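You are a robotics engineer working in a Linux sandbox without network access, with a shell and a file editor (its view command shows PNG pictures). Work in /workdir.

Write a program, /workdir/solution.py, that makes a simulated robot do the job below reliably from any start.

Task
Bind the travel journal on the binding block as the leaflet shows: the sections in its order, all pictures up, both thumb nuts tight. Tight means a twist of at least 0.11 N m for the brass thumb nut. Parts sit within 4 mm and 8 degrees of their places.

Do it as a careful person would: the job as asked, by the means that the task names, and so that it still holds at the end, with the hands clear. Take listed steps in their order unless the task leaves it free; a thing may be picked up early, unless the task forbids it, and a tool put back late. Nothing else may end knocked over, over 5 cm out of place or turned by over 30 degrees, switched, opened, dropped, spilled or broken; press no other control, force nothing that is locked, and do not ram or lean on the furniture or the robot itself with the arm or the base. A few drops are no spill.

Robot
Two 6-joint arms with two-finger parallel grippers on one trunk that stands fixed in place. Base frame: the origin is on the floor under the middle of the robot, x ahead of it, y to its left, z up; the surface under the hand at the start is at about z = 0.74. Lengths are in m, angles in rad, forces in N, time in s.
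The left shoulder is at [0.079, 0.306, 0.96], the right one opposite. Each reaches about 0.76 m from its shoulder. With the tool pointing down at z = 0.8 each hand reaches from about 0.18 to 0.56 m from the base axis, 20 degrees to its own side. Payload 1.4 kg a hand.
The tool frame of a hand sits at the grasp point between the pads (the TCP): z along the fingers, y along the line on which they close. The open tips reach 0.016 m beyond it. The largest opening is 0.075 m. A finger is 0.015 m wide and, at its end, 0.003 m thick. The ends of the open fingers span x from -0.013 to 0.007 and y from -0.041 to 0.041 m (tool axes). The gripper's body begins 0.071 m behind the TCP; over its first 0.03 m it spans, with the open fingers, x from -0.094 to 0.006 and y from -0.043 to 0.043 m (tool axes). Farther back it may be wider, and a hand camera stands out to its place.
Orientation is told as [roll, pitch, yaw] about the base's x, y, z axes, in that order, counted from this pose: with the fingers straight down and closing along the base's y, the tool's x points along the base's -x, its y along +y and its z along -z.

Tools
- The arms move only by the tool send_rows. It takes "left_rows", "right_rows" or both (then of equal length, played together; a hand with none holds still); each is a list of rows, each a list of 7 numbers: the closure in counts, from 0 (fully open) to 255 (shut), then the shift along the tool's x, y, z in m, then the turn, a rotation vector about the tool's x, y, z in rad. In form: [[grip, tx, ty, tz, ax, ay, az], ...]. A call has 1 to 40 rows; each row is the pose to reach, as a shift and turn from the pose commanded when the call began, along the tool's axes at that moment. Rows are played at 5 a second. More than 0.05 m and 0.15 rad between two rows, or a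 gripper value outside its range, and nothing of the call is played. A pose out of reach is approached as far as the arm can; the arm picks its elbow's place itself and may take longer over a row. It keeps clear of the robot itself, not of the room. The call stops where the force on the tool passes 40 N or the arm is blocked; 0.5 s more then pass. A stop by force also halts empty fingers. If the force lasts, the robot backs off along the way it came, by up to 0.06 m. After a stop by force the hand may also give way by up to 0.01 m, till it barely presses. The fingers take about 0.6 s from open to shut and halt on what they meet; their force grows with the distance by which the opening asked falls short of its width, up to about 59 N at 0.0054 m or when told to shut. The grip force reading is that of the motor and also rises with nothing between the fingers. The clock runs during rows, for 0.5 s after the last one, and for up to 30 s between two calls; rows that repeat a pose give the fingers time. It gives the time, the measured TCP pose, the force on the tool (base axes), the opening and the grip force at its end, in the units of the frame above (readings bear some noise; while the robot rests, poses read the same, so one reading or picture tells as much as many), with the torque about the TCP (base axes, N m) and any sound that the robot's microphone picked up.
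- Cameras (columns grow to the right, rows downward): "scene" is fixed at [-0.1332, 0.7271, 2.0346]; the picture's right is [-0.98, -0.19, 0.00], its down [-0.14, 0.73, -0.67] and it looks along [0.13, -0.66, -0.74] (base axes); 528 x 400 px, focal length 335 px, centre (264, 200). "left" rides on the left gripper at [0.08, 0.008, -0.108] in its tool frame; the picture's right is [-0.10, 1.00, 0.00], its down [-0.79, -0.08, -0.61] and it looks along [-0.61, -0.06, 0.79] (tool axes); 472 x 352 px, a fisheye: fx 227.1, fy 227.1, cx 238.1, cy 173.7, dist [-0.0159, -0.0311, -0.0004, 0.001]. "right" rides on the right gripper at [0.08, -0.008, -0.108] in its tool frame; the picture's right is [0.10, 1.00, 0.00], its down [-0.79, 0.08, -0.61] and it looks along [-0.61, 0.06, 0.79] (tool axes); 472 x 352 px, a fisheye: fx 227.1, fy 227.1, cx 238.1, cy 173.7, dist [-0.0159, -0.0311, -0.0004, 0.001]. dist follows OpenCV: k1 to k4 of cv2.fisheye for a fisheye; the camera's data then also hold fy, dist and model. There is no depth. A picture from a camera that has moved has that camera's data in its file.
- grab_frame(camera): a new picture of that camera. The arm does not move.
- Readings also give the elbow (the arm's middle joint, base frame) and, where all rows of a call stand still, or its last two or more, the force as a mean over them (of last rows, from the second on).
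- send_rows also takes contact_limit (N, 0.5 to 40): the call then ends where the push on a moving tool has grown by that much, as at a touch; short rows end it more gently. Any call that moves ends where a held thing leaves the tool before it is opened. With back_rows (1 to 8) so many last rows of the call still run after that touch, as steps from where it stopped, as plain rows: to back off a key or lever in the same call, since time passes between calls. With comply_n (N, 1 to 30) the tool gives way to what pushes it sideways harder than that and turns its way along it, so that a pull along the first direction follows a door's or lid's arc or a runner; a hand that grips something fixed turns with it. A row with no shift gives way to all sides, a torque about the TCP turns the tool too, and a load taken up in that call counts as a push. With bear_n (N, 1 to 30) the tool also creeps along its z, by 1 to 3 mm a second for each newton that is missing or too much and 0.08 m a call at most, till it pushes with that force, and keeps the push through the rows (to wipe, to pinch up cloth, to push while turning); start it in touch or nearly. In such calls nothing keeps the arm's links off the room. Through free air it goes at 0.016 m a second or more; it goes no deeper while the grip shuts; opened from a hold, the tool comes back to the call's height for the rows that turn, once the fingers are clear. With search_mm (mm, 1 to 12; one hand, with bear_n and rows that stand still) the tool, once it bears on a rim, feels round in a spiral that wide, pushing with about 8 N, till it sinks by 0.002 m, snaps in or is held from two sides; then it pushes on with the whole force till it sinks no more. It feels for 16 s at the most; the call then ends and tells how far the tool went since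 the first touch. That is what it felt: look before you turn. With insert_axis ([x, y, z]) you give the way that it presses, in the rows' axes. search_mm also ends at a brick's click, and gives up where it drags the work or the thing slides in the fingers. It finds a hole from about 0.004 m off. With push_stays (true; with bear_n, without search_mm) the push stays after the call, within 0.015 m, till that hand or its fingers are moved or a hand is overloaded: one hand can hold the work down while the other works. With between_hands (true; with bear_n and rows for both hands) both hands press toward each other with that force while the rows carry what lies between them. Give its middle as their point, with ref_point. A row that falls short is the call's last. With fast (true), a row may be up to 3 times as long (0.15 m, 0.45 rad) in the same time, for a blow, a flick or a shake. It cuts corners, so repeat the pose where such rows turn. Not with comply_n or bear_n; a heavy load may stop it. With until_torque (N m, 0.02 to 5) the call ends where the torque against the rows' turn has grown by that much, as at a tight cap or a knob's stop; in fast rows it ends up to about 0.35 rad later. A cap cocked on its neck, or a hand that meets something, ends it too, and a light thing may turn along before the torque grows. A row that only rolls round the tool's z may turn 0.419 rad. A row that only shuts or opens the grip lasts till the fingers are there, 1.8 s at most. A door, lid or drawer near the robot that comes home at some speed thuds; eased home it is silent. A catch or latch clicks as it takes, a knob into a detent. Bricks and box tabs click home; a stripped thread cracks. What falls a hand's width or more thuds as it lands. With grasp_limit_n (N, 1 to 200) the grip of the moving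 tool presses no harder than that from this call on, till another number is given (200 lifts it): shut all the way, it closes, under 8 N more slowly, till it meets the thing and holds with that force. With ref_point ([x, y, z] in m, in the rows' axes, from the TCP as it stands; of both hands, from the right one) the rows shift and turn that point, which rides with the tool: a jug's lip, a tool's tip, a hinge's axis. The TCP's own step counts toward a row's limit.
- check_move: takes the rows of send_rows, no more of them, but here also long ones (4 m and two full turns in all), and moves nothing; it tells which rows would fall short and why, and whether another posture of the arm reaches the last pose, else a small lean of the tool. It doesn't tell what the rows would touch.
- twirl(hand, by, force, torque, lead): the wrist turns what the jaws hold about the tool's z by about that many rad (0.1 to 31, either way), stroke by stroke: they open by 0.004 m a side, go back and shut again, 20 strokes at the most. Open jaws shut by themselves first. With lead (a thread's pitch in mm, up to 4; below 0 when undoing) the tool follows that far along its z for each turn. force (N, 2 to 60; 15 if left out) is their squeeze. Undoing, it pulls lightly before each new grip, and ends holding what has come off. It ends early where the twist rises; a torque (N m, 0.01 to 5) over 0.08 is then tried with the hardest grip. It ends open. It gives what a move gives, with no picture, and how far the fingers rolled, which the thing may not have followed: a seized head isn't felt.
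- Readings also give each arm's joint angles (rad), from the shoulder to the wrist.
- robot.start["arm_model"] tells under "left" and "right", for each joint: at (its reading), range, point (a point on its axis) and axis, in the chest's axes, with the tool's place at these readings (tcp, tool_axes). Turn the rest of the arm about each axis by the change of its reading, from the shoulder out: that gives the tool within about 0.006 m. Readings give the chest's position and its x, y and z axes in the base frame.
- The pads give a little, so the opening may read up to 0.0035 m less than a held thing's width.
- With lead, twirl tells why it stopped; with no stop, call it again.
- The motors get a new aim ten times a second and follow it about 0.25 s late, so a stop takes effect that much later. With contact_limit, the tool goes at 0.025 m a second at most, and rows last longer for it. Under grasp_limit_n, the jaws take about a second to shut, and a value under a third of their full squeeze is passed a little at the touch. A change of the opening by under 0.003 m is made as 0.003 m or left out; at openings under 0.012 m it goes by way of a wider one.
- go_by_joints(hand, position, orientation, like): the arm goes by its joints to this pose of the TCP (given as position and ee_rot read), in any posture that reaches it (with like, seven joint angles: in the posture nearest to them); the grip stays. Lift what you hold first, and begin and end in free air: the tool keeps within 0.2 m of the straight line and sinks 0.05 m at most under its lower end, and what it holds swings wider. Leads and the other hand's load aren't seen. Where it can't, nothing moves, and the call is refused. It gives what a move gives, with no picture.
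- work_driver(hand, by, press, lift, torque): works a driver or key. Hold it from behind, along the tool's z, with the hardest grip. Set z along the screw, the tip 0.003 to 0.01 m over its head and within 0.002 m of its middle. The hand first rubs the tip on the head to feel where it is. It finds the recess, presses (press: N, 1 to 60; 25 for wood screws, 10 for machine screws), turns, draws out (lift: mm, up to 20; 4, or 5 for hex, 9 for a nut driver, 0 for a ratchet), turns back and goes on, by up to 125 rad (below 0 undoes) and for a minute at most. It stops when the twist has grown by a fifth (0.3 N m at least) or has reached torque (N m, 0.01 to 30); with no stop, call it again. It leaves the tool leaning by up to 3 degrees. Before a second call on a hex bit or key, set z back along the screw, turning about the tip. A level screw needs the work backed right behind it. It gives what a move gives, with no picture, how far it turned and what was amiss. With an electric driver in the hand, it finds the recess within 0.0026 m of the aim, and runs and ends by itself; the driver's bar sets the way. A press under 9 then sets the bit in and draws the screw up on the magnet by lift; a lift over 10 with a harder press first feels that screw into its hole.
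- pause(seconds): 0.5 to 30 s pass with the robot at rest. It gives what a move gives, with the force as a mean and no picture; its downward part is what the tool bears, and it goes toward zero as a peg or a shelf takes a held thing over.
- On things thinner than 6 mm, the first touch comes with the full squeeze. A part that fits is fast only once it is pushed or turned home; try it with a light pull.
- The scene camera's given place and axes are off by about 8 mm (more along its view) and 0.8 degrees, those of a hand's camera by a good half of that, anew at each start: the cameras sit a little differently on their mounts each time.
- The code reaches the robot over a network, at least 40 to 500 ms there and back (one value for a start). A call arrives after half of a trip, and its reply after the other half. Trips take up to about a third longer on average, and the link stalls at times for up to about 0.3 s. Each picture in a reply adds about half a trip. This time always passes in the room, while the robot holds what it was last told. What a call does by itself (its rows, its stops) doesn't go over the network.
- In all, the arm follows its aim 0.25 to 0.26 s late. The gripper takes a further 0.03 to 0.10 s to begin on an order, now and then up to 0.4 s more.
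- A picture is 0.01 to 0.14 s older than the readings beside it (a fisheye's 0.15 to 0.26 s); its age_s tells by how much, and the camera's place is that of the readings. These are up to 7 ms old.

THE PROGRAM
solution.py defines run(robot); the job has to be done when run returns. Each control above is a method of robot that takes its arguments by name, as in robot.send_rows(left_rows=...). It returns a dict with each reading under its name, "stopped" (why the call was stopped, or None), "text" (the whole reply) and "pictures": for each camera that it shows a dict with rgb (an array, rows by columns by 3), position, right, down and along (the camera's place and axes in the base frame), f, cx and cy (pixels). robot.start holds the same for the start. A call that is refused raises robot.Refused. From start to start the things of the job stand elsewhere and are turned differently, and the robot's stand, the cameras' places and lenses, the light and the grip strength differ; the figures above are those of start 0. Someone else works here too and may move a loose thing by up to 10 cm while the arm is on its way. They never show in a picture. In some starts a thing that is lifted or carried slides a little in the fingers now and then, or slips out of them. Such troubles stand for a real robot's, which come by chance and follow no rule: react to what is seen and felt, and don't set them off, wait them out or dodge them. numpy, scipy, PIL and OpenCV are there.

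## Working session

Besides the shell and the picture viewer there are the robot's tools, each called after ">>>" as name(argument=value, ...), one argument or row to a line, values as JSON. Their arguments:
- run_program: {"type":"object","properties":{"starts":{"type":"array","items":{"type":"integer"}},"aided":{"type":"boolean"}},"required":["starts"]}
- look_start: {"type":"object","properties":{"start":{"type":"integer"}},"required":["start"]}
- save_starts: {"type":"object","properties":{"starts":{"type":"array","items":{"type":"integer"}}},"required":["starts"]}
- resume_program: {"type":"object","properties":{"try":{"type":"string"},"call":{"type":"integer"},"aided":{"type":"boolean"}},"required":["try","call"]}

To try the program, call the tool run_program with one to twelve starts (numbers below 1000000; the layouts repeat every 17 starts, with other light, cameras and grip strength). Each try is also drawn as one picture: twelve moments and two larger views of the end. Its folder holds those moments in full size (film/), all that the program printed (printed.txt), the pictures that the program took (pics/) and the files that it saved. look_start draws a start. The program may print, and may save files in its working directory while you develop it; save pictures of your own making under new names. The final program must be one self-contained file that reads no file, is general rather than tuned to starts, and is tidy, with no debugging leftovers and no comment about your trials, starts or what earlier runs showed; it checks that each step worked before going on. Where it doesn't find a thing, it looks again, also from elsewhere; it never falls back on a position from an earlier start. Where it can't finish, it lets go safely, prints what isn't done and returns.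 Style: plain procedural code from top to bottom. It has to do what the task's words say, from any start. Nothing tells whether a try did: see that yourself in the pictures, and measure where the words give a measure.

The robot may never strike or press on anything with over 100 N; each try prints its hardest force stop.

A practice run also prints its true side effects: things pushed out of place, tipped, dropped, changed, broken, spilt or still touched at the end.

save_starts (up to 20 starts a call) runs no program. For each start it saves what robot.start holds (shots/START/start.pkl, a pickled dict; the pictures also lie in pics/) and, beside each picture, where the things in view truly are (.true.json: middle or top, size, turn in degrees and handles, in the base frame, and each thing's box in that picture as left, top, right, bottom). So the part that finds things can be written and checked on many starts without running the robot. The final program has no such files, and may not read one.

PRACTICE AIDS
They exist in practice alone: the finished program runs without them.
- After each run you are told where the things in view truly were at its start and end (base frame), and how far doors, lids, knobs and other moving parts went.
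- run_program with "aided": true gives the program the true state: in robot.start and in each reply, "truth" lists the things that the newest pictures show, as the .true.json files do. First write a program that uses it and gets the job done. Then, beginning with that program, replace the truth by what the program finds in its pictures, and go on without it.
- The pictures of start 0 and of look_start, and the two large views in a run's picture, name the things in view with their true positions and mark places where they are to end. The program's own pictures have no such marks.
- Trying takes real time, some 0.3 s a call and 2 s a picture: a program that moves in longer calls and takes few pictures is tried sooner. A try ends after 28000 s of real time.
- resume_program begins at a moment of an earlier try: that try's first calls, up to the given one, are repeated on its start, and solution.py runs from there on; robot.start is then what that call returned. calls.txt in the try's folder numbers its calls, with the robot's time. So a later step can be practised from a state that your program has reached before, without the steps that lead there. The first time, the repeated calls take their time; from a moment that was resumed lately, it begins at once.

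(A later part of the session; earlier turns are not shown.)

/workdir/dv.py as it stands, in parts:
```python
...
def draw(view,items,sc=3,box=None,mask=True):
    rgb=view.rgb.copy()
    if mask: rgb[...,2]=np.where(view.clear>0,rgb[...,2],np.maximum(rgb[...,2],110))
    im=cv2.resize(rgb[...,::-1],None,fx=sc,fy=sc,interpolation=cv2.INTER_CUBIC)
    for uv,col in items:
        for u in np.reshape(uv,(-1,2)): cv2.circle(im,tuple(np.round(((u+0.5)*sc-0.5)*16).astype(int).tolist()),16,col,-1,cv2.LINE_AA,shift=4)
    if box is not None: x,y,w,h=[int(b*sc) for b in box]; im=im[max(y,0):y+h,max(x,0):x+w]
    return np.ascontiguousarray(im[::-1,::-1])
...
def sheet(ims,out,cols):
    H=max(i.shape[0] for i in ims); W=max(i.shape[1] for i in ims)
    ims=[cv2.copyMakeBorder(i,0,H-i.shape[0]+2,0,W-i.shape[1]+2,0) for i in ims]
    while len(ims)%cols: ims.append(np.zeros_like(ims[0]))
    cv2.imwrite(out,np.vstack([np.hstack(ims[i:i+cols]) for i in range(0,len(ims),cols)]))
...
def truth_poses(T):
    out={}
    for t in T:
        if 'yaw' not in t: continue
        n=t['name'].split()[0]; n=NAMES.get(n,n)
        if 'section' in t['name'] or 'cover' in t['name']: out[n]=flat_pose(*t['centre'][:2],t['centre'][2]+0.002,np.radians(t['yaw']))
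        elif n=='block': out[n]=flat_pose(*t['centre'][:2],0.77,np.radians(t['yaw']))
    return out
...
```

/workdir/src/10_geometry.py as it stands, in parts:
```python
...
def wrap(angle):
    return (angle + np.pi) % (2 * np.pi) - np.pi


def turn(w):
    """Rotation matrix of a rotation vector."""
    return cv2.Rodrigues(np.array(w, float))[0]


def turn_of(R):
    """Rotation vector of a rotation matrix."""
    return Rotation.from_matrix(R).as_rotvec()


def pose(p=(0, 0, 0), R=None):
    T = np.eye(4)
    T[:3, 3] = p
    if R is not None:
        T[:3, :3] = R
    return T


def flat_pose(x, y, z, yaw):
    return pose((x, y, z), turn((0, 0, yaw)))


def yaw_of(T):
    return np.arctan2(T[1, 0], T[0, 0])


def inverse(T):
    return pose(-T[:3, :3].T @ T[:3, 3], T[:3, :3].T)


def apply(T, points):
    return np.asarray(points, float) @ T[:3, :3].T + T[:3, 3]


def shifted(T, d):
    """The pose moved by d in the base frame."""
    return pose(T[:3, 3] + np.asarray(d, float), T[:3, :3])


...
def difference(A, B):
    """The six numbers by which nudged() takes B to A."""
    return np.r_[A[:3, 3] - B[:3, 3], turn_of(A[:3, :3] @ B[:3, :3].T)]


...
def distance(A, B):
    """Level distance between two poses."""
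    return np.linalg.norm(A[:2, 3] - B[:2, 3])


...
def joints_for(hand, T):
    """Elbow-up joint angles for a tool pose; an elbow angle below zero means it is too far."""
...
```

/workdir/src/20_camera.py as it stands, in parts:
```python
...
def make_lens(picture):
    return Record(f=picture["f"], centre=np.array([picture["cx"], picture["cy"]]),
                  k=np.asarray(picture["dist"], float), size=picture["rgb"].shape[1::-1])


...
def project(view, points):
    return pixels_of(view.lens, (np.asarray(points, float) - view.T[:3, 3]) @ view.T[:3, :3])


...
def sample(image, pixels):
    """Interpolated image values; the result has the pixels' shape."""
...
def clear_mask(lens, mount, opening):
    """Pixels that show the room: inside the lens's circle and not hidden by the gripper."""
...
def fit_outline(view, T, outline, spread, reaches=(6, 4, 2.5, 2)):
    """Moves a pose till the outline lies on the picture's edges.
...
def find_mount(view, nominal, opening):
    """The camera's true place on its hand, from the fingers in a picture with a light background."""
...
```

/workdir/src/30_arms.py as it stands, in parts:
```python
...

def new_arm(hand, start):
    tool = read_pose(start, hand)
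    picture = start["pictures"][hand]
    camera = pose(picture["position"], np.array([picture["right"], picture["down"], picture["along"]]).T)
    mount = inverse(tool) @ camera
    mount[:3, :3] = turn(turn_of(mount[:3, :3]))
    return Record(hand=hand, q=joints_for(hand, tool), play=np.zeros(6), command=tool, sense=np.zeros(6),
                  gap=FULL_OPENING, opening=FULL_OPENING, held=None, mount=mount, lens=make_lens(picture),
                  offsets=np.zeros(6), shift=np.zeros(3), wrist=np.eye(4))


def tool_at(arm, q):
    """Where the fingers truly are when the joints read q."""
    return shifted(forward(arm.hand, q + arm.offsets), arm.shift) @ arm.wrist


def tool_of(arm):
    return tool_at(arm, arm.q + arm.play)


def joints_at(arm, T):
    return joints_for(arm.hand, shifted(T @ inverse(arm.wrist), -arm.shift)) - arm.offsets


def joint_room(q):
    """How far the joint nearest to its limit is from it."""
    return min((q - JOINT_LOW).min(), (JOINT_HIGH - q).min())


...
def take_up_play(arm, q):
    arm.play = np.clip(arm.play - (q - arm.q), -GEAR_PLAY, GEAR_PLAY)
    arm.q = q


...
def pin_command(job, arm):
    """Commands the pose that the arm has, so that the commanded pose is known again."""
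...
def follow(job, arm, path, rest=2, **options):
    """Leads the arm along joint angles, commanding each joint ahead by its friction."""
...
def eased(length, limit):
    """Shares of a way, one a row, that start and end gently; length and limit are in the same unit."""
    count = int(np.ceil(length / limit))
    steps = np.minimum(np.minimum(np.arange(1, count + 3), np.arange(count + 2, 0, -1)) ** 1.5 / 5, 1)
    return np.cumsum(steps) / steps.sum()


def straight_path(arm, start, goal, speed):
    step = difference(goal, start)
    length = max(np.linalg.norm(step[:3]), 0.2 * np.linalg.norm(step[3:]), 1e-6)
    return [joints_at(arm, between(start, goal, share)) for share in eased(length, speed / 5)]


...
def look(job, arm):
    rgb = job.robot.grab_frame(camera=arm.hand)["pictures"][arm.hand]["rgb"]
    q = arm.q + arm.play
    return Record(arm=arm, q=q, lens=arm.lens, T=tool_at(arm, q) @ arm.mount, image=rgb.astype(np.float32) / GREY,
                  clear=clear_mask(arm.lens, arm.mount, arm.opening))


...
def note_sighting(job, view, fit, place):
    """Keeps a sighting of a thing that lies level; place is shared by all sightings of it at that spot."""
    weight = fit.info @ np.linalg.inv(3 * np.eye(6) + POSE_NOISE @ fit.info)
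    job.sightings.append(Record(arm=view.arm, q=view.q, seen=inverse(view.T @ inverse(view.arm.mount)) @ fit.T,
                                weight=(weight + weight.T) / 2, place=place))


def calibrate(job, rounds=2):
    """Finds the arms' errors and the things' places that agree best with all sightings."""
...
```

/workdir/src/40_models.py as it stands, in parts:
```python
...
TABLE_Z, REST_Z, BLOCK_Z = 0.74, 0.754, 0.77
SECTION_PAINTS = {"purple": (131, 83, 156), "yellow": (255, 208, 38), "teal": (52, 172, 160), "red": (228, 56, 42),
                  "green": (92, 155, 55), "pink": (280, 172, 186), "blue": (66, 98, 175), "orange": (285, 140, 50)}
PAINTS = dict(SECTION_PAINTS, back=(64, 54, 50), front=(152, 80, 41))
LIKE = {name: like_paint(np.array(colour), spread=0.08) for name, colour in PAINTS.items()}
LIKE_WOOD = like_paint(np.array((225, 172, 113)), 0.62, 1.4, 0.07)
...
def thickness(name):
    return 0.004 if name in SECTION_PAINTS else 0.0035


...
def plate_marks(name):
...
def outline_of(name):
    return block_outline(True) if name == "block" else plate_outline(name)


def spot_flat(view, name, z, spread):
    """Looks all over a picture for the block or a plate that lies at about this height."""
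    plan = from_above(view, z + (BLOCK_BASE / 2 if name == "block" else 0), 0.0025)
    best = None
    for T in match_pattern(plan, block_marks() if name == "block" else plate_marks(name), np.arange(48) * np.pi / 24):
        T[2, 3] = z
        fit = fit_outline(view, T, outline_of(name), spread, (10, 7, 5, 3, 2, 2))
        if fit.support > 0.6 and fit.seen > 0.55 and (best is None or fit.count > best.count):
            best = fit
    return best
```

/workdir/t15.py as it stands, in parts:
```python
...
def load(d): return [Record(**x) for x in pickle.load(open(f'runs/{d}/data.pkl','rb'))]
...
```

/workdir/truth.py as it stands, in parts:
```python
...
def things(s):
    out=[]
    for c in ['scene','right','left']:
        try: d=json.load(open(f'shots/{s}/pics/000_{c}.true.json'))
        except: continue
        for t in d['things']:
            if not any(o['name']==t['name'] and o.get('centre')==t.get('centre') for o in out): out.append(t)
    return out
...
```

```bash
cd /workdir
python3 - <<'E'
import re
s=open('src/40_models.py').read()
a=s.index('SECTION_PAINTS = '); b=s.index('LIKE = {')
s=s[:a]+'''SECTION_PAINTS = {"purple": (150, 97, 180), "yellow": (250, 202, 46), "teal": (53, 161, 152), "red": (232, 66, 54),
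                  "green": (94, 156, 58), "pink": (262, 182, 199), "blue": (66, 98, 179), "orange": (264, 155, 66)}
PAINTS = dict(SECTION_PAINTS, back=(66, 58, 53), front=(148, 82, 42))
'''+s[b:]
s=s.replace('''def spot_flat(''','''def paint_misses(colour):
    """How unlike each paint a colour is, allowing for more or less light and for sheen."""
    gains, sheens = [a.reshape(-1, 1) for a in np.meshgrid(np.geomspace(0.55, 1.7, 40), np.arange(-30, 61, 5))]
    odd = (np.log(gains[:, 0]) / 0.2) ** 2 + (sheens[:, 0] / 15) ** 2
    return {name: ((((np.clip(gains * paint + sheens, 0, 255) - colour) / (4 + 0.025 * colour)) ** 2).sum(1) + odd).min()
            for name, paint in PAINTS.items()}


def colour_at(view, points):
    """The middle colour at those points that the view shows, or None."""
    pixels = project(view, points)
    shown = sample(view.clear, pixels) > 0.99
    return np.median(sample(view.image, pixels)[shown], 0) * GREY if shown.sum() >= 4 else None


def has_paint(view, T, name):
    colour = colour_at(view, apply(T, plate_marks(name)[0][1]))
    misses = paint_misses(colour) if colour is not None else None
    return misses is not None and misses[name] < min(misses.values()) + 3


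def spot_flat(''')
s=s.replace('''        if fit.support > 0.6 and fit.seen > 0.55 and (best is None or fit.count > best.count):
            best = fit''','''        if fit.support > 0.6 and fit.seen > 0.55 and (best is None or fit.count > best.count):
            if name == "block" or has_paint(view, fit.T, name):
                best = fit''')
open('src/40_models.py','w').write(s)
s=open('src/30_arms.py').read()
s=s.replace('''    camera = pose(picture["position"], np.array([picture["right"], picture["down"], picture["along"]]).T)
    mount = inverse(tool) @ camera
    mount[:3, :3] = turn(turn_of(mount[:3, :3]))
''','''    mount = inverse(tool) @ camera_pose(picture)
''')
s=s.replace("held=None, mount=mount, lens","held=None, mount=mount, told_mount=mount,\n                  lens")
s=s.replace('''lens=make_lens(picture),
                  offsets''','''lens=make_lens(picture), offsets''')
s=s.replace('''def new_arm(''','''def camera_pose(picture):
    axes = np.array([picture["right"], picture["down"], picture["along"]]).T
    return pose(picture["position"], turn(turn_of(axes)))


def new_arm(''')
s=s.replace('''    rgb = job.robot.grab_frame(camera=arm.hand)["pictures"][arm.hand]["rgb"]
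    q = arm.q + arm.play
    return Record(arm=arm, q=q, lens=arm.lens, T=tool_at(arm, q) @ arm.mount, image=rgb.astype(np.float32) / GREY,
                  clear=clear_mask(arm.lens, arm.mount, arm.opening))
''','''    picture = job.robot.grab_frame(camera=arm.hand)["pictures"][arm.hand]
    take_up_play(arm, (arm.q + joints_for(arm.hand, camera_pose(picture) @ inverse(arm.told_mount))) / 2)
    return placed(Record(arm=arm, q=arm.q + arm.play, lens=arm.lens, image=picture["rgb"].astype(np.float32) / GREY,
                         clear=clear_mask(arm.lens, arm.mount, arm.opening)))


def placed(view):
    """Sets the view's camera pose by what is now known of the arm."""
    view.T = tool_at(view.arm, view.q) @ view.arm.mount
    return view
''')
open('src/30_arms.py','w').write(s)
E
cat > src/45_travel.py <<'E'


# ---------------------------------------------------------------- getting about

TRAVEL_Z = 0.845


def hand_points(opening):
    """Points on the hull of the fingers, the gripper and its camera, in the tool's frame."""
    finger = np.vstack([FINGER_OUTLINE, (FINGER_OUTLINE + np.roll(FINGER_OUTLINE, 1, 0))[1:] / 2, FINGER_ROOT])
    finger = finger + (0, opening / 2, 0)
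    body = [(x, y, z) for x in (-0.094, -0.044, 0.006) for y in (-0.045, 0, 0.045) for z in (-0.071, -0.1)]
    camera = [(x, y, z) for x, z in ((0.06, -0.085), (0.1, -0.115)) for y in (-0.03, 0, 0.03)]
    return np.vstack([finger, finger * (1, -1, 1), body, camera])


def load_points(arm):
    points = hand_points(arm.opening)
    return points if arm.held is None else np.vstack([points, apply(arm.held.T, arm.held.points)])


def within_reach(arm, T):
    """The pose drawn toward the shoulder as far as the elbow needs."""
    for _ in range(60):
        q = joints_at(arm, T)
        if q[2] >= JOINT_LOW[2]:
            break
        T = shifted(T, -0.002 * np.array([np.cos(q[0]), np.sin(q[0]), 0]))
    return T


def raised(arm, T, height):
    """The pose lifted till the hand and its load are above the height."""
    return within_reach(arm, shifted(T, UP * max(height - apply(T, load_points(arm))[:, 2].min(), 0)))


def travel(job, arm, goal, height=TRAVEL_Z, rest=2):
    """Goes up, across by the joints and down again; the other arm makes way first."""
    other = job.arms[HANDS[1 - HANDS.index(arm.hand)]]
    if SIDE[arm.hand] * goal[1, 3] < 0.4 and SIDE[other.hand] * tool_of(other)[1, 3] < 0.3:
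        park(job, other)
    pace = 0.2 if arm.held is None else 0.14
    start = tool_of(arm)
    first, last = raised(arm, start, height), raised(arm, goal, height)
    q0, q1 = joints_at(arm, first), joints_at(arm, last)
    if joint_room(joints_at(arm, goal)) < -0.06:
        raise RuntimeError("a pose is out of the %s arm's reach" % arm.hand)
    length = max(1.15 * np.linalg.norm(difference(last, first)[:3]), 0.33 * np.abs(q1 - q0).max(),
                 0.33 * np.linalg.norm(difference(last, first)[3:]), 1e-6)
    path = straight_path(arm, start, first, 0.6 * pace) if first[2, 3] - start[2, 3] > 0.002 else []
    path += [joints_at(arm, raised(arm, tool_at(arm, q0 + share * (q1 - q0)), height)) for share in eased(length, pace / 5)]
    path += straight_path(arm, last, goal, 0.5 * pace) if last[2, 3] - goal[2, 3] > 0.002 else []
    follow(job, arm, path, rest)


def hand_pose(x, y, z, yaw=0.0, pitch=0.0, roll=0.0):
    """A tool pose turned by yaw and then leant about the base's x and y."""
    return pose((x, y, z), turn((roll, pitch, 0)) @ turn((0, 0, yaw)) @ TOOL_DOWN)


def park(job, arm):
    side = SIDE[arm.hand]
    travel(job, arm, hand_pose(0.24, 0.45 * side, 0.93, 0.6 * side), rest=0)
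E
cat > src/50_survey.py <<'E'


# ---------------------------------------------------------------- finding the things

FLAT_THINGS = ["block"] + list(PAINTS)
ROUGH = np.array([0.01, 0.01, 0.01, 0.05, 0.05, 0.1])
CLOSE = np.array([0.004, 0.004, 0.002, 0.01, 0.01, 0.03])


def learn_mount(job, arm):
    """Finds where the camera sits on the hand, with the fingers held up against the wall."""
    side = SIDE[arm.hand]
    for yaw, pitch in ((0.6, -1.1), (0.2, -1.1), (0.8, -0.6)):
        travel(job, arm, pose((0.45, 0.41 * side, 1.13), turn((0, 0, yaw * side)) @ turn((0, pitch, 0)) @ TOOL_DOWN), rest=1)
        mount, support = find_mount(look(job, arm), arm.told_mount, arm.opening)
        if support > 0.8:
            arm.mount = mount
            return
    raise RuntimeError("the %s camera does not show its fingers clearly" % arm.hand)


def survey_poses(hand):
    side = SIDE[hand]
    return [hand_pose(x, y * side, z, yaw * side, pitch, roll * side) for x, y, z, yaw, pitch, roll in (
        (0.55, 0.38, 0.91, 0.0, -0.35, 0.0), (0.40, 0.38, 0.90, 0.3, 0.0, 0.0), (0.24, 0.36, 0.90, 0.0, 0.1, 0.0),
        (0.24, 0.10, 0.90, -0.5, 0.1, 0.0), (0.40, 0.17, 0.89, 0.0, 0.0, -0.2), (0.56, 0.14, 0.91, -0.2, -0.45, 0.0),
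        (0.48, 0.15, 0.89, -1.5, 0.0, 0.0))]


def top_height(name):
    return BLOCK_Z if name == "block" else REST_Z + thickness(name)


def levelled(T, z):
    return flat_pose(T[0, 3], T[1, 3], z, yaw_of(T))


def same_place(A, B, name):
    turned = wrap(yaw_of(A) - yaw_of(B))
    return distance(A, B) < 0.045 and abs(wrap(2 * turned) / 2 if name == "back" else turned) < 0.25


def place_flat_things(job, views):
    """Takes for each thing the place that most views agree on, and calibrates the arms by them."""
    for name in FLAT_THINGS:
        if name in job.things:
            continue
        sightings = [(view, spot_flat(placed(view), name, top_height(name), ROUGH)) for view in views]
        sightings = [(view, fit) for view, fit in sightings if fit]
        groups = [[(view, fit) for view, fit in sightings if same_place(fit.T, lead.T, name)] for _, lead in sightings]
        if groups:
            group = max(groups, key=lambda g: sum(fit.count * fit.support ** 4 for _, fit in g))
            job.things[name] = Record(T=levelled(max(group, key=lambda s: s[1].count)[1].T, top_height(name)))
            for view, fit in group:
                if abs(wrap(yaw_of(fit.T) - yaw_of(job.things[name].T))) < 1:
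                    note_sighting(job, view, fit, job.things[name])
    calibrate(job, 5)
    job.sightings = []
    for view in views:
        for name, thing in job.things.items():
            fit = fit_outline(placed(view), thing.T, outline_of(name), CLOSE, (4, 2.5, 2))
            if fit.support > 0.6 and fit.seen > 0.45 and distance(view.T, thing.T) < 0.35:
                note_sighting(job, view, fit, thing)
    calibrate(job, 3)


def survey(job):
    for arm in job.arms.values():
        pin_command(job, arm)
    for arm in job.arms.values():
        learn_mount(job, arm)
    views = []
    for arm in job.arms.values():
        for T in survey_poses(arm.hand):
            travel(job, arm, T)
            views.append(look(job, arm))
    place_flat_things(job, views)
    return views


def new_job(robot):
    return Record(robot=robot, arms={hand: new_arm(hand, robot.start) for hand in HANDS},
                  sightings=[], errors=np.zeros(30), things={})
E
cat >> dv.py <<'E'

# ---- dev harness
import os,time,traceback
class Spy:
    def __init__(s,robot,n=0): s.r=robot; s.start=robot.start; s.Refused=robot.Refused; s.n=n; s.last=robot.start; s.t=robot.start.get('time',0); s.truth=robot.start.get('truth'); s.log=[]; s.views=[]; s.tag=''
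    def __getattr__(s,n):
        f=getattr(s.r,n)
        def g(**k):
            s.n+=1
            r=f(**k); s.t=r.get('time',s.t); s.truth=r.get('truth',s.truth)
            if 'left_position' in r: s.last=r
            s.log.append((s.n,n,k,{a:b for a,b in r.items() if a not in('pictures','truth')}))
            if r.get('stopped'): print(f'   [call {s.n} {n} stopped: {r["stopped"]}]')
            return r
        return g
_look=look
def look(job,arm):
    v=_look(job,arm); r=job.robot
    r.views.append(dict(n=r.n,tag=sys._getframe(1).f_code.co_name+':'+r.tag,hand=arm.hand,q=v.q,T=v.T.copy(),rgb=np.round(v.image*GREY).astype(np.uint8),opening=arm.opening,mount=arm.mount,lens=arm.lens,truth=r.truth,held=None if arm.held is None else (arm.held.name,arm.held.T.copy()),things={k:t.T.copy() for k,t in job.things.items()}))
    return v
def checkpoint(job,name):
    r=job.robot; job.robot=None
    pickle.dump((r.n,job),open(f'ck_{name}.pkl','wb')); job.robot=r; print(f'## checkpoint {name} call {r.n} t={r.t}')
def restore(robot,path):
    n,job=pickle.load(open(path,'rb')); job.robot=Spy(robot,n); return job
def finish(job):
    r=job.robot; pickle.dump(dict(views=r.views,log=r.log),open('dev.pkl','wb')); checkpoint(job,'end')
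def loadviews(d,recal=True):
    D=pickle.load(open(f'/workdir/runs/{d}/dev.pkl','rb')); job=pickle.load(open(f'/workdir/runs/{d}/ck_end.pkl','rb'))[1]; V=[]
    for x in D['views']:
        v=Record(**x); v.arm=job.arms[v.hand]; v.image=v.rgb.astype(np.float32)/GREY; v.clear=clear_mask(v.lens,v.arm.mount,v.opening)
        if recal: placed(v)
        V.append(v)
    return job,V,D['log']
def mm(T): return np.round(np.r_[T[:3,3]*1000,np.degrees(yaw_of(T))],1)
def show(V,out='v/a.png',cols=3,sc=1.2):
    ims=[]
    for v in V:
        im=cv2.resize(np.ascontiguousarray(v.rgb[::-1,::-1,::-1]),None,fx=sc,fy=sc,interpolation=cv2.INTER_CUBIC)
        cv2.putText(im,f'{v.n} {v.hand[0]} {v.tag}',(3,14),0,0.45,(0,255,255),1); ims.append(im)
    sheet(ims,out,cols)
E
python3 - <<'E'
import sys; sys.path.insert(0,'/workdir')
from dv import *
st=pickle.load(open('shots/6/start.pkl','rb'))
job=new_job(Record(start=st))
for h in HANDS:
    a=job.arms[h]; side=SIDE[h]
    for T in survey_poses(h)+[hand_pose(0.24, 0.45 * side, 0.93, 0.6 * side)]+[pose((0.45, 0.41 * side, 1.13), turn((0, 0, yaw * side)) @ turn((0, pitch, 0)) @ TOOL_DOWN) for yaw,pitch in ((0.6, -1.1), (0.2, -1.1), (0.8, -0.6))]:
        q=joints_at(a,T); print(h,q,round(joint_room(q),2))
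print(st['pictures']['left']['right'],st['pictures']['left']['position'])
E
```

```text
left [0.17 0.77 1.04 0.99 1.63 0.16] 0.49
left [ 0.24  0.5   1.52  1.12  1.57 -0.06] 0.37
left [ 0.24 -0.    2.18  1.07  1.55  0.24] 0.42
left [-0.75  0.26  1.87  1.08  1.64 -0.25] 0.41
left [-0.25  0.51  1.56  1.02  1.76 -0.25] 0.47
left [-0.35  0.82  0.97  0.93  1.42 -0.11] 0.42
left [-0.43  0.82  1.03  1.29  1.57  1.07] 0.2
left [0.68 0.04 1.98 1.12 1.57 0.08] 0.37
left [ 0.13 -0.16  1.73  0.52  1.16 -0.23] 0.96
left [ 0.31 -0.2   1.78  0.47  1.67  0.05] 0.89
left [ 0.19  0.38  0.78  1.46  1.24 -0.52] 0.03
right [-0.17  0.77  1.04  0.99  1.51 -0.16] 0.49
right [-0.24  0.5   1.52  1.12  1.57  0.06] 0.37
right [-0.24 -0.    2.18  1.07  1.59 -0.24] 0.42
right [0.75 0.26 1.87 1.08 1.5  0.25] 0.41
right [0.25 0.51 1.56 1.02 1.38 0.25] 0.47
right [0.35 0.82 0.97 0.93 1.72 0.11] 0.42
right [ 0.43  0.82  1.03  1.29  1.57 -1.07] 0.2
right [-0.68  0.04  1.98  1.12  1.57 -0.08] 0.37
right [-0.13 -0.16  1.73  0.52  1.98  0.23] 0.96
right [-0.31 -0.2   1.78  0.47  1.47 -0.05] 0.89
right [-0.19  0.38  0.78  1.46  1.9   0.52] 0.03
[ 0.11  0.99 -0.01] [0.24 0.11 1.07]
```

```bash
cd /workdir; cat >> dv.py <<'E'
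def all_truth(job):
    out=[]
    for T in [job.robot.start.get('truth')]+[v['truth'] for v in job.robot.views]:
        for t in T or []:
            if 'centre' in t and not any(o['name']==t['name'] and np.linalg.norm(np.subtract(o['centre'],t['centre']))<0.004 for o in out): out.append(t)
    return out
def report(job):
    T=truth_poses(all_truth(job))
    print('errors',job.errors[:15]*1e3,job.errors[15:]*1e3,len(job.sightings))
    for n in FLAT_THINGS:
        print(n,(mm(job.things[n].T)-mm(T[n])) if n in job.things and n in T else 'MISSING' if n not in job.things else 'notruth',end='; ')
    print()
E
cat > solution.py <<'E'
import sys; sys.path.insert(0,'/workdir')
from dv import *
def shot(job,arm,T,tag):
    T=within_reach(arm,T)
    if joint_room(joints_at(arm,T))<-0.03: print('skip',tag,joints_at(arm,T)); return
    job.robot.tag=tag; travel(job,arm,T,0.835); look(job,arm)
    print(tag,job.robot.t,'err',difference(tool_of(arm),T)*1e3)
def run(robot):
    job=new_job(Spy(robot)); L,R=job.arms['left'],job.arms['right']
    try:
        survey(job); report(job); job.truth=all_truth(job); checkpoint(job,'survey')
        B=job.things['block'].T; x,y=B[:2,3]
        for t in job.truth:
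            if any(k in t['name'] for k in ('nut','bar','washer')):
                print(t); cx,cy,_=t['centre']; pitch=-np.clip((np.hypot(cx-0.06,cy+0.3)-0.42)*3.5,0,0.7)
                shot(job,R,hand_pose(cx-0.01,cy,0.852,0,pitch),t['name'])
                if 'washer' not in t['name']: shot(job,R,hand_pose(cx-0.01,cy,0.852,1.2,pitch,0.2),t['name'])
        shot(job,R,hand_pose(x,y-0.04,0.852,1.57,0,0.3),'block')
        shot(job,L,hand_pose(x,y+0.06,0.852,-1.57,0,0),'block')
        shot(job,L,hand_pose(x,y-0.02,0.852,-1.57,0,-0.2),'block')
        shot(job,L,hand_pose(x+0.02,y+0.07,0.852,0,0,0),'block')
        shot(job,L,hand_pose(x+0.02,y-0.03,0.852,0,0,-0.2),'block')
        for n in ('back','front'):
            x,y=job.things[n].T[:2,3]; shot(job,L,hand_pose(x,y+0.02,0.852,-1.57,-0.15*(n=='front'),0),n)
        park(job,L); travel(job,L,hand_pose(0.36,0.32,0.87,0))
        travel(job,R,hand_pose(0.33,0.0,0.95,1.57,0,0.75)) if False else None
        T=hand_pose(0.33,0.03,1.0,1.57,0,0.75); print(joints_at(R,T))
        for yaw in (0,-0.8,-1.57):
            travel(job,L,hand_pose(0.36,0.32,0.87,yaw)); shot(job,R,T,'hand'); job.robot.views[-1]['other']=tool_of(L)
    except Exception: traceback.print_exc()
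    finish(job)
E
```

```text
(no output)
```

>>> run_program(
  starts=[6,1,4,11],
  aided=true,
)

```text
start 6: the program ran to its end; ended at 213 s after 79 calls; force stops 0; side effects: none; picture: runs/009_start6/film.png
truly, at the start (base frame, m): binding block middle [0.408, 0.07, 0.755], turned -91.0 degrees; brass post bar middle [0.561, -0.361, 0.77], turned 125.0 degrees; black back cover middle [0.257, 0.059, 0.756], turned -86.0 degrees; purple journal section middle [0.386, -0.15, 0.756], turned -89.0 degrees; yellow journal section middle [0.278, 0.28, 0.756], turned -90.0 degrees; teal journal section middle [0.542, 0.281, 0.756], turned -90.0 degrees; red journal section middle [0.474, -0.148, 0.756], turned -89.0 degrees; green journal section middle [0.366, 0.28, 0.756], turned -90.0 degrees; pink journal section middle [0.562, -0.146, 0.756], turned -89.0 degrees; blue journal section middle [0.454, 0.281, 0.756], turned -90.0 degrees; orange journal section middle [0.298, -0.151, 0.756], turned -89.0 degrees; brown front cover middle [0.566, 0.052, 0.756], turned -73.0 degrees; leather washer middle [0.385, -0.288, 0.758], turned 90.0 degrees; leather washer middle [0.435, -0.288, 0.758], turned 90.0 degrees; brass thumb nut middle [0.26, -0.354, 0.746], turned 176.0 degrees; brass thumb nut middle [0.323, -0.002, 0.746], turned 9.0 degrees
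truly, at the end (base frame, m): binding block middle [0.408, 0.07, 0.755], turned -91.0 degrees; brass post bar middle [0.561, -0.361, 0.77], turned 125.0 degrees; black back cover middle [0.257, 0.059, 0.756], turned -86.0 degrees; purple journal section middle [0.386, -0.15, 0.756], turned -89.0 degrees; yellow journal section middle [0.278, 0.28, 0.756], turned -90.0 degrees; teal journal section middle [0.542, 0.281, 0.756], turned -90.0 degrees; red journal section middle [0.474, -0.148, 0.756], turned -89.0 degrees; green journal section middle [0.366, 0.28, 0.756], turned -90.0 degrees; pink journal section middle [0.562, -0.146, 0.756], turned -89.0 degrees; blue journal section middle [0.454, 0.281, 0.756], turned -90.0 degrees; orange journal section middle [0.298, -0.151, 0.756], turned -89.0 degrees; brown front cover middle [0.566, 0.052, 0.756], turned -73.0 degrees; brass thumb nut middle [0.26, -0.354, 0.746], turned 176.0 degrees; brass thumb nut middle [0.323, -0.002, 0.746], turned 9.0 degrees; drying rest middle [0.41, 0.28, 0.747], turned -90.0 degrees; drying rest middle [0.257, 0.059, 0.747], turned -86.0 degrees
truly, parts that move: white card box left side turns from 90 (shut) to 0 (open) degrees: 0 at the start, 0 to 0 on the way, 0 at the end; white card box left back ear turns from 90 (shut) to 0 (open) degrees: 0 at the start, 0 to 0 on the way, 0 at the end; white card box left front ear turns from 90 (shut) to 0 (open) degrees: -0 at the start, -0 to -0 on the way, -0 at the end
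errors [ -5.56  -2.63 -13.44  41.45 -14.15  32.1    0.11   0.31  -2.2    1.89  -0.39  -4.08   0.07  -5.4    0.9 ] [ 8.15 -4.62 -8.68 64.98 11.54 59.71 -0.11 -0.31 -2.78  1.49  1.12 -3.55  1.41 -5.86  0.21] 53
block [-3.1 -0.7  0.  -0.6]; purple [-2.8  0.3  0.   0.3]; yellow [-2.5 -0.3  0.   0.2]; teal [-2.4  0.3  0.   0.3]; red [-2.3  0.1  0.   0.3]; green [-2.5  0.1  0.   0.2]; pink [-2.3  0.   0.   0.4]; blue [-2.3 -0.4  0.   0.3]; orange [-2.8 -0.5  0.   0.3]; back [-4.  -0.7 -0.5 -0.3]; front [-3.1 -0.3 -0.5 -0.4]; 
## checkpoint survey call 35 t=64.7
{'name': 'brass post bar', 'centre': [0.561, -0.361, 0.77], 'size': [0.018, 0.054, 0.059], 'yaw': 125.0, 'tilt': 0, 'foot_top_z': [0.74, 0.799]}
brass post bar 99.4 err [0.51 0.58 1.89 2.26 0.69 4.38]
brass post bar 104.1 err [-0.98 -0.14 -1.52  2.74  2.91  0.69]
{'name': 'leather washer', 'centre': [0.385, -0.288, 0.758], 'size': [0.018, 0.018, 0.005], 'yaw': 90.0, 'tilt': 0, 'foot_top_z': [0.756, 0.761]}
leather washer 109.0 err [-0.11 -0.93 -0.36 -1.51  1.03 -1.28]
{'name': 'leather washer', 'centre': [0.435, -0.288, 0.758], 'size': [0.018, 0.018, 0.005], 'yaw': 90.0, 'tilt': 0, 'foot_top_z': [0.756, 0.761]}
leather washer 111.7 err [-0.59  0.01 -0.47 -1.34 -2.91 -1.12]
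{'name': 'brass thumb nut', 'centre': [0.26, -0.354, 0.746], 'size': [0.016, 0.015, 0.013], 'yaw': 176.0, 'tilt': 0, 'foot_top_z': [0.74, 0.753]}
brass thumb nut 115.2 err [-0.81 -0.89 -0.88 -0.21  2.43  3.78]
brass thumb nut 119.9 err [ 1.51  0.5   0.14  2.9  -3.17  3.86]
{'name': 'brass thumb nut', 'centre': [0.323, -0.002, 0.746], 'size': [0.016, 0.015, 0.013], 'yaw': 9.0, 'tilt': 0, 'foot_top_z': [0.74, 0.753]}
brass thumb nut 126.4 err [ 0.47  0.21 -0.31 -0.99  2.17  3.79]
brass thumb nut 131.1 err [-0.5   0.16 -3.02 -1.52  2.42 -0.95]
block 134.6 err [ 0.34  1.38 -0.76 -0.8  -3.1  -0.49]
block 145.9 err [-1.04 -1.66  1.06 -5.38  2.43 -2.71]
block 148.6 err [-0.48  0.05 -0.21  1.37  0.81 -1.6 ]
block 153.5 err [ 1.29  0.21 -0.11  1.69 -0.11  2.95]
block 156.8 err [-1.27 -1.88 -0.28  1.79 -0.99  0.38]
back 162.3 err [ 0.63 -0.43 -0.2  -1.07  0.44 -0.12]
front 167.4 err [  6.13  -1.38  -0.44 -10.15 -16.34   0.94]
[ 0.77  0.21  1.61  0.7   1.06 -0.7 ]
hand 183.8 err [ -1.68  -1.65  -3.05 -10.43   8.35  -1.87]
hand 198.0 err [ 0.75 -1.51 -1.97 -7.28  8.29  0.06]
hand 212.3 err [ 0.13 -0.74 -1.82 -4.76  3.83 -0.91]
## checkpoint end call 79 t=212.3

start 1: the program ran to its end; ended at 207 s after 79 calls; force stops 0; side effects: none; picture: runs/009_start1/film.png
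truly, at the start (base frame, m): binding block middle [0.421, 0.021, 0.755], turned -90.0 degrees; brass post bar middle [0.353, -0.402, 0.77], turned 85.0 degrees; black back cover middle [0.272, 0.005, 0.756], turned -85.0 degrees; purple journal section middle [0.388, -0.194, 0.756], turned -87.0 degrees; yellow journal section middle [0.295, 0.229, 0.756], turned -83.0 degrees; teal journal section middle [0.557, 0.263, 0.756], turned -83.0 degrees; red journal section middle [0.476, -0.189, 0.756], turned -87.0 degrees; green journal section middle [0.383, 0.24, 0.756], turned -83.0 degrees; pink journal section middle [0.564, -0.185, 0.756], turned -87.0 degrees; blue journal section middle [0.47, 0.251, 0.756], turned -83.0 degrees; orange journal section middle [0.301, -0.199, 0.756], turned -87.0 degrees; brown front cover middle [0.563, 0.039, 0.756], turned -85.0 degrees; leather washer middle [0.394, -0.33, 0.758], turned 90.0 degrees; leather washer middle [0.444, -0.33, 0.758], turned 90.0 degrees; brass thumb nut middle [0.516, -0.371, 0.748], turned -1.0 degrees; brass thumb nut middle [0.429, -0.415, 0.746], turned -68.0 degrees
truly, at the end (base frame, m): binding block middle [0.421, 0.021, 0.755], turned -90.0 degrees; brass post bar middle [0.353, -0.402, 0.77], turned 85.0 degrees; black back cover middle [0.272, 0.005, 0.756], turned -85.0 degrees; purple journal section middle [0.388, -0.194, 0.756], turned -87.0 degrees; yellow journal section middle [0.295, 0.229, 0.756], turned -83.0 degrees; teal journal section middle [0.557, 0.263, 0.756], turned -83.0 degrees; red journal section middle [0.476, -0.189, 0.756], turned -87.0 degrees; green journal section middle [0.383, 0.24, 0.756], turned -83.0 degrees; pink journal section middle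 [0.564, -0.185, 0.756], turned -87.0 degrees; blue journal section middle [0.47, 0.251, 0.756], turned -83.0 degrees; orange journal section middle [0.301, -0.199, 0.756], turned -87.0 degrees; brown front cover middle [0.563, 0.039, 0.756], turned -85.0 degrees; drying rest middle [0.426, 0.246, 0.747], turned -83.0 degrees; drying rest middle [0.272, 0.005, 0.747], turned -85.0 degrees; drying rest middle [0.563, 0.039, 0.747], turned -85.0 degrees; drying rest middle [0.432, -0.192, 0.747], turned -87.0 degrees
truly, parts that move: white card box left back ear turns from 90 (shut) to 0 (open) degrees: 0 at the start, 0 to 0 on the way, 0 at the end; white card box inner wall turns from 90 (shut) to 0 (open) degrees: 0 at the start, 0 to 0 on the way, 0 at the end
errors [ -1.24  -0.59 -13.52  66.64   7.02  -4.85  -0.2    1.15  -2.53   1.25  -0.51  -4.02   2.77  -6.64   0.46] [ -2.96  -1.77  -3.36   6.21 -12.23  12.84   0.2   -1.15  -5.16   1.7    1.36  -5.38   2.63 -13.44  -0.94] 54
block [-2.6 -0.6  0.  -0.1]; purple [-2.4 -0.7  0.   0.3]; yellow [-2.6  1.1  0.   0.1]; teal [-2.2  0.2  0.   0.2]; red [-2.5 -0.9  0.   0.2]; green [-2.9  1.3  0.   0.1]; pink [-2.9 -0.1  0.   0.1]; blue [-2.4  1.3  0.   0.1]; orange [-3.3 -0.4  0.   0.2]; back [-4.   0.3 -0.5 -0.5]; front [-3.1  0.3 -0.5  0.5]; 
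## checkpoint survey call 35 t=62.7
{'name': 'brass post bar', 'centre': [0.353, -0.402, 0.77], 'size': [0.018, 0.054, 0.059], 'yaw': 85.0, 'tilt': 0, 'foot_top_z': [0.74, 0.799]}
brass post bar 97.3 err [-0.9  -0.96  0.4  -1.59  3.41 -1.48]
brass post bar 102.1 err [ 1.94  0.47  0.58 -2.5  -4.87  1.84]
{'name': 'leather washer', 'centre': [0.394, -0.33, 0.758], 'size': [0.018, 0.018, 0.005], 'yaw': 90.0, 'tilt': 0, 'foot_top_z': [0.756, 0.761]}
leather washer 106.4 err [-0.19  0.1  -0.37 -0.79  1.73  5.46]
{'name': 'leather washer', 'centre': [0.444, -0.33, 0.758], 'size': [0.018, 0.018, 0.005], 'yaw': 90.0, 'tilt': 0, 'foot_top_z': [0.756, 0.761]}
leather washer 109.0 err [-0.64 -0.11  0.21 -0.63  0.94  1.97]
{'name': 'brass thumb nut', 'centre': [0.516, -0.371, 0.748], 'size': [0.016, 0.015, 0.013], 'yaw': -1.0, 'tilt': 90, 'foot_top_z': [0.738, 0.758]}
brass thumb nut 111.5 err [-0.07 -0.66 -0.48  3.06 -0.21 -3.06]
brass thumb nut 116.1 err [-1.72  2.61 -4.77  2.77 10.66  3.39]
{'name': 'brass thumb nut', 'centre': [0.429, -0.415, 0.746], 'size': [0.016, 0.015, 0.013], 'yaw': -68.0, 'tilt': 0, 'foot_top_z': [0.74, 0.753]}
brass thumb nut 120.9 err [-0.42 -0.28  0.2  -2.5   2.46 -3.16]
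brass thumb nut 125.6 err [ 0.94  0.68  0.29  0.52 -1.39  2.71]
block 130.6 err [-0.54  4.1   0.67  5.26 -0.53  5.32]
block 141.8 err [ 0.32 -1.46  1.34 -0.93 -3.01 -4.24]
block 144.5 err [-0.15 -0.69 -0.46  0.48  1.21 -1.83]
block 149.2 err [-0.19  0.24 -0.24  3.88  3.76 -2.41]
block 152.4 err [-2.26 -1.32 -2.14  4.84  5.2  -2.38]
back 157.7 err [ 0.34 -0.32  0.18 -0.83  2.53  0.81]
front 162.3 err [ 4.02  0.95 -6.82 -0.1  -1.9   4.46]
[ 0.76  0.24  1.56  0.78  1.07 -0.67]
hand 178.3 err [-0.45  1.   -1.04 -5.86  1.57  1.13]
hand 192.3 err [-1.61  0.4  -2.28 -6.77  7.05 -1.29]
hand 206.5 err [-0.87  0.47 -1.46 -6.71  2.99  0.6 ]
## checkpoint end call 79 t=206.5

start 4: the program ran to its end; ended at 201 s after 79 calls; force stops 0; side effects: none; picture: runs/009_start4/film.png
truly, at the start (base frame, m): binding block middle [0.451, 0.174, 0.755], turned -86.0 degrees; brass post bar middle [0.719, -0.143, 0.746], turned 43.0 degrees; black back cover middle [0.318, 0.199, 0.756], turned -102.0 degrees; purple journal section middle [0.407, -0.038, 0.756], turned -88.0 degrees; yellow journal section middle [0.353, 0.434, 0.756], turned -102.0 degrees; teal journal section middle [0.611, 0.379, 0.756], turned -102.0 degrees; red journal section middle [0.495, -0.034, 0.756], turned -88.0 degrees; green journal section middle [0.439, 0.415, 0.756], turned -102.0 degrees; pink journal section middle [0.582, -0.031, 0.756], turned -88.0 degrees; blue journal section middle [0.525, 0.397, 0.756], turned -102.0 degrees; orange journal section middle [0.319, -0.041, 0.756], turned -88.0 degrees; brown front cover middle [0.617, 0.183, 0.756], turned -77.0 degrees; brass thumb nut middle [0.284, -0.19, 0.746], turned 90.0 degrees; brass thumb nut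 middle [0.257, 0.005, 0.746], turned 159.0 degrees; white card box left front ear middle [0.364, -0.481, 0.741], turned to -0.0 degrees (shut 90.0, open 0.0); red paint tube middle [0.375, -0.348, 0.75], turned -82.0 degrees
truly, at the end (base frame, m): binding block middle [0.451, 0.174, 0.755], turned -86.0 degrees; brass post bar middle [0.719, -0.143, 0.746], turned 43.0 degrees; black back cover middle [0.318, 0.199, 0.756], turned -102.0 degrees; purple journal section middle [0.407, -0.038, 0.756], turned -88.0 degrees; yellow journal section middle [0.353, 0.434, 0.756], turned -102.0 degrees; teal journal section middle [0.611, 0.379, 0.756], turned -102.0 degrees; red journal section middle [0.495, -0.034, 0.756], turned -88.0 degrees; green journal section middle [0.439, 0.415, 0.756], turned -102.0 degrees; pink journal section middle [0.582, -0.031, 0.756], turned -88.0 degrees; blue journal section middle [0.525, 0.397, 0.756], turned -102.0 degrees; orange journal section middle [0.319, -0.041, 0.756], turned -88.0 degrees; brown front cover middle [0.617, 0.183, 0.756], turned -77.0 degrees; brass thumb nut middle [0.284, -0.19, 0.746], turned 90.0 degrees; brass thumb nut middle [0.257, 0.005, 0.746], turned 159.0 degrees; drying rest middle [0.318, 0.199, 0.747], turned -102.0 degrees; drying rest middle [0.482, 0.406, 0.747], turned -102.0 degrees
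truly, parts that move: white card box left front ear turns from 90 (shut) to 0 (open) degrees: -0 at the start, -0 to -0 on the way, -0 at the end; white card box left side turns from 90 (shut) to 0 (open) degrees: 0 at the start, 0 to 0 on the way, 0 at the end
errors [  3.51   3.12 -27.    75.08  28.56  67.06  -0.29   0.32  -2.18   1.33  -0.23  -3.44   1.65  -2.89   1.4 ] [ -6.71  -6.14 -17.12  73.31 -29.29  28.76   0.29  -0.32  -5.28   0.57   0.68  -3.22  -3.38  -5.63  -0.01] 48
block [-2.9 -1.   0.   0.2]; purple [-4.4 -0.2  0.   0.2]; yellow [-4.1  0.   0.  -0.3]; teal [-4.  -0.9  0.  -0.2]; red [-4.4  0.1  0.   0.2]; green [-4.2  0.3  0.  -0.1]; pink [-4.1  0.5  0.   0.2]; blue [-3.1 -0.3  0.  -0.1]; orange [-3.7 -0.3  0.   0.4]; back [-3.6 -0.5 -0.5  0.1]; front [-4.1  0.1 -0.5  0.1]; 
## checkpoint survey call 35 t=58.0
{'name': 'brass post bar', 'centre': [0.719, -0.143, 0.746], 'size': [0.018, 0.054, 0.059], 'yaw': 43.0, 'tilt': 97, 'foot_top_z': [0.734, 0.758]}
brass post bar 92.5 err [-1.25  0.06 -1.66 -5.58  7.24 -0.91]
brass post bar 96.8 err [  3.51   1.81   1.25   4.23 -15.43   3.87]
{'name': 'brass thumb nut', 'centre': [0.284, -0.19, 0.746], 'size': [0.016, 0.015, 0.013], 'yaw': 90.0, 'tilt': 0, 'foot_top_z': [0.74, 0.753]}
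brass thumb nut 102.0 err [-2.18  0.33 -1.12 -3.77  6.72  0.24]
brass thumb nut 106.5 err [ 0.4   1.24 -0.24  0.4   1.44  1.22]
{'name': 'brass thumb nut', 'centre': [0.257, 0.005, 0.746], 'size': [0.016, 0.015, 0.013], 'yaw': 159.0, 'tilt': 0, 'foot_top_z': [0.74, 0.753]}
brass thumb nut 111.6 err [-0.06  0.04 -0.93  2.49  1.29  1.  ]
brass thumb nut 116.1 err [-0.24  1.28 -0.86  0.72 -0.23  2.52]
{'name': 'leather washer', 'centre': [0.549, -0.214, 0.758], 'size': [0.018, 0.018, 0.005], 'yaw': 99.0, 'tilt': 0, 'foot_top_z': [0.756, 0.761]}
leather washer 120.6 err [ 1.32 -0.6   0.38 -2.48 -2.72 -3.73]
{'name': 'leather washer', 'centre': [0.598, -0.206, 0.758], 'size': [0.018, 0.018, 0.005], 'yaw': 99.0, 'tilt': 0, 'foot_top_z': [0.756, 0.761]}
leather washer 122.7 err [-2.38 -0.15 -1.62 -1.48 11.45  0.4 ]
block 127.0 err [-0.79  4.13 -0.7   1.9  -7.4  -0.05]
block 137.9 err [-1.31  0.1  -0.   -1.84 -0.4   6.05]
block 140.2 err [ 0.07  1.28  1.28  1.83  1.75 -2.98]
block 144.7 err [-0.51 -0.33 -1.03 -2.83  4.26 -7.4 ]
block 147.6 err [-1.92 -0.14 -3.56  8.56  5.16 -0.78]
back 152.7 err [-0.09 -0.51 -0.01 -2.98  0.37  6.03]
front 157.8 err [  4.95  -2.65   2.53  -7.25 -21.68   1.14]
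[ 0.79  0.2   1.6   0.71  1.1  -0.66]
hand 173.3 err [ -2.09  -1.8   -2.16 -11.32   4.17   3.37]
hand 186.8 err [ -1.93  -2.46  -1.38 -13.86   2.74   1.9 ]
hand 200.4 err [-0.23 -1.3  -0.91 -9.79  2.31  0.92]
## checkpoint end call 79 t=200.4

start 11: the program ran to its end; ended at 200 s after 79 calls; force stops 0; side effects: none; picture: runs/009_start11/film.png
truly, at the start (base frame, m): binding block middle [0.355, 0.092, 0.755], turned 98.0 degrees; brass post bar middle [0.554, -0.325, 0.778], turned 134.0 degrees; black back cover middle [0.221, 0.074, 0.756], turned -101.0 degrees; purple journal section middle [0.311, -0.137, 0.756], turned -95.0 degrees; yellow journal section middle [0.224, 0.306, 0.756], turned -82.0 degrees; teal journal section middle [0.485, 0.345, 0.756], turned -82.0 degrees; red journal section middle [0.398, -0.145, 0.756], turned -95.0 degrees; green journal section middle [0.311, 0.319, 0.756], turned -82.0 degrees; pink journal section middle [0.486, -0.153, 0.756], turned -95.0 degrees; blue journal section middle [0.398, 0.332, 0.756], turned -82.0 degrees; orange journal section middle [0.223, -0.13, 0.756], turned -95.0 degrees; brown front cover middle [0.482, 0.086, 0.756], turned -78.0 degrees; leather washer middle [0.425, -0.316, 0.758], turned 97.0 degrees; leather washer middle [0.475, -0.31, 0.758], turned 97.0 degrees; brass thumb nut middle [0.285, -0.249, 0.746], turned -85.0 degrees; drying rest middle [0.355, -0.141, 0.747], turned -95.0 degrees
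truly, at the end (base frame, m): binding block middle [0.355, 0.092, 0.755], turned 98.0 degrees; brass post bar middle [0.554, -0.325, 0.778], turned 134.0 degrees; black back cover middle [0.221, 0.074, 0.756], turned -101.0 degrees; purple journal section middle [0.311, -0.137, 0.756], turned -95.0 degrees; yellow journal section middle [0.224, 0.306, 0.756], turned -82.0 degrees; teal journal section middle [0.485, 0.345, 0.756], turned -82.0 degrees; red journal section middle [0.398, -0.145, 0.756], turned -95.0 degrees; green journal section middle [0.311, 0.319, 0.756], turned -82.0 degrees; pink journal section middle [0.486, -0.153, 0.756], turned -95.0 degrees; blue journal section middle [0.398, 0.332, 0.756], turned -82.0 degrees; orange journal section middle [0.223, -0.13, 0.756], turned -95.0 degrees; brown front cover middle [0.482, 0.086, 0.756], turned -78.0 degrees; drying rest middle [0.354, 0.326, 0.747], turned -82.0 degrees; drying rest middle [0.221, 0.074, 0.747], turned -101.0 degrees; drying rest middle [0.482, 0.086, 0.747], turned -78.0 degrees; drying rest middle [0.355, -0.141, 0.747], turned -95.0 degrees
truly, parts that move: white card box left back ear turns from 90 (shut) to 0 (open) degrees: 0 at the start, 0 to 0 on the way, 0 at the end; white card box left lid wing turns from 90 (shut) to 0 (open) degrees: 0 at the start, 0 to 0 on the way, 0 at the end; white card box left side turns from 90 (shut) to 0 (open) degrees: 0 at the start, 0 to 0 on the way, 0 at the end
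errors [  7.06  -8.24 -26.37  73.68  43.85 -77.15   0.11  -0.32  -1.73   0.89   0.8   -2.65   2.43  -4.23  -2.  ] [ -5.56   1.27  -5.82  53.42 -36.87  44.44  -0.11   0.32  -5.67   0.82   1.86  -4.42   4.96  -1.1   -0.48] 48
block [-3.7  0.5  0.  -0.1]; purple [-4.2  0.6  0.   0. ]; yellow [-3.5  1.9  0.   0.2]; teal [-2.9  0.5  0.   0.3]; red [-2.9  0.7  0.   0. ]; green [-3.4  1.4  0.   0.3]; pink [-2.9  0.6  0.   0. ]; blue [-3.7  0.9  0.   0.3]; orange [-4.1  1.2  0.   0. ]; back [ -5.6  -3.9  -0.5 179.3]; front [-2.9 -0.2 -0.5  0.4]; 
## checkpoint survey call 35 t=59.2
{'name': 'brass post bar', 'centre': [0.554, -0.325, 0.778], 'size': [0.018, 0.054, 0.059], 'yaw': 134.0, 'tilt': 0, 'foot_top_z': [0.748, 0.807]}
brass post bar 93.6 err [-0.91 -0.46  1.1  -3.21  4.2  -1.23]
brass post bar 97.9 err [ 1.03  2.12 -0.32  0.55  0.35  3.99]
{'name': 'leather washer', 'centre': [0.425, -0.316, 0.758], 'size': [0.018, 0.018, 0.005], 'yaw': 97.0, 'tilt': 0, 'foot_top_z': [0.756, 0.761]}
leather washer 102.5 err [-0.18 -0.   -0.71 -4.32  2.27 -3.17]
{'name': 'leather washer', 'centre': [0.475, -0.31, 0.758], 'size': [0.018, 0.018, 0.005], 'yaw': 97.0, 'tilt': 0, 'foot_top_z': [0.756, 0.761]}
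leather washer 104.8 err [-0.52  1.84 -0.15  3.34  1.68 -0.56]
{'name': 'brass thumb nut', 'centre': [0.285, -0.249, 0.746], 'size': [0.016, 0.015, 0.013], 'yaw': -85.0, 'tilt': 0, 'foot_top_z': [0.74, 0.753]}
brass thumb nut 108.2 err [-0.91 -1.03  0.96 -4.61  4.08  0.11]
brass thumb nut 112.8 err [-1.01 -0.03 -1.31 -2.46  3.93  3.67]
{'name': 'brass thumb nut', 'centre': [0.685, -0.151, 0.746], 'size': [0.016, 0.015, 0.013], 'yaw': 115.0, 'tilt': 0, 'foot_top_z': [0.74, 0.753]}
brass thumb nut 118.0 err [ 4.44 -2.07 -1.62 -0.36 -8.56 -3.6 ]
brass thumb nut 122.3 err [-2.4   1.89 -1.11  1.72  9.04  2.87]
block 126.9 err [-1.75  0.09  1.53  1.77 -2.99  2.21]
block 138.1 err [ 1.14 -0.16  1.38  0.58  0.25  0.17]
block 140.5 err [-1.38 -2.32 -0.47  2.58  2.14  2.23]
block 145.1 err [ 0.11 -0.92  0.38  1.8  -0.95 -0.6 ]
block 148.0 err [-0.46 -0.03  1.6   4.08 -1.07 -1.39]
back 153.2 err [ 0.51  0.02 -0.91  0.92 -0.17 -1.8 ]
front 157.2 err [-0.89  3.75 -2.66  2.76  3.92  3.43]
[ 0.78  0.21  1.6   0.71  1.1  -0.68]
hand 172.8 err [-1.76  0.55  2.49 -1.12  0.79  1.3 ]
hand 186.4 err [-1.62  1.42 -2.62 -2.83  1.93  3.83]
hand 200.0 err [ 0.37  0.49 -1.89 -8.48  3.58  2.27]
## checkpoint end call 79 t=200.0
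```

```bash
cd /workdir
python3 - <<'E'
from dv import *
job,V,log=loadviews('009_start6')
print([(i,v.hand[0],v.tag) for i,v in enumerate(V)])
ims=[]
for v in V[-3:]:
    P=apply(v.other,hand_points(0.075)); ims.append(draw(v,[(project(v,P),(0,255,0))],sc=3,box=(100,20,300,260),mask=False))
sheet(ims,'v/a.png',2)
E
```

```text
[(0, 'l', 'learn_mount:'), (1, 'r', 'learn_mount:'), (2, 'l', 'survey:'), (3, 'l', 'survey:'), (4, 'l', 'survey:'), (5, 'l', 'survey:'), (6, 'l', 'survey:'), (7, 'l', 'survey:'), (8, 'l', 'survey:'), (9, 'r', 'survey:'), (10, 'r', 'survey:'), (11, 'r', 'survey:'), (12, 'r', 'survey:'), (13, 'r', 'survey:'), (14, 'r', 'survey:'), (15, 'r', 'survey:'), (16, 'r', 'shot:brass post bar'), (17, 'r', 'shot:brass post bar'), (18, 'r', 'shot:leather washer'), (19, 'r', 'shot:leather washer'), (20, 'r', 'shot:brass thumb nut'), (21, 'r', 'shot:brass thumb nut'), (22, 'r', 'shot:brass thumb nut'), (23, 'r', 'shot:brass thumb nut'), (24, 'r', 'shot:block'), (25, 'l', 'shot:block'), (26, 'l', 'shot:block'), (27, 'l', 'shot:block'), (28, 'l', 'shot:block'), (29, 'l', 'shot:back'), (30, 'l', 'shot:front'), (31, 'r', 'shot:hand'), (32, 'r', 'shot:hand'), (33, 'r', 'shot:hand')]
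```

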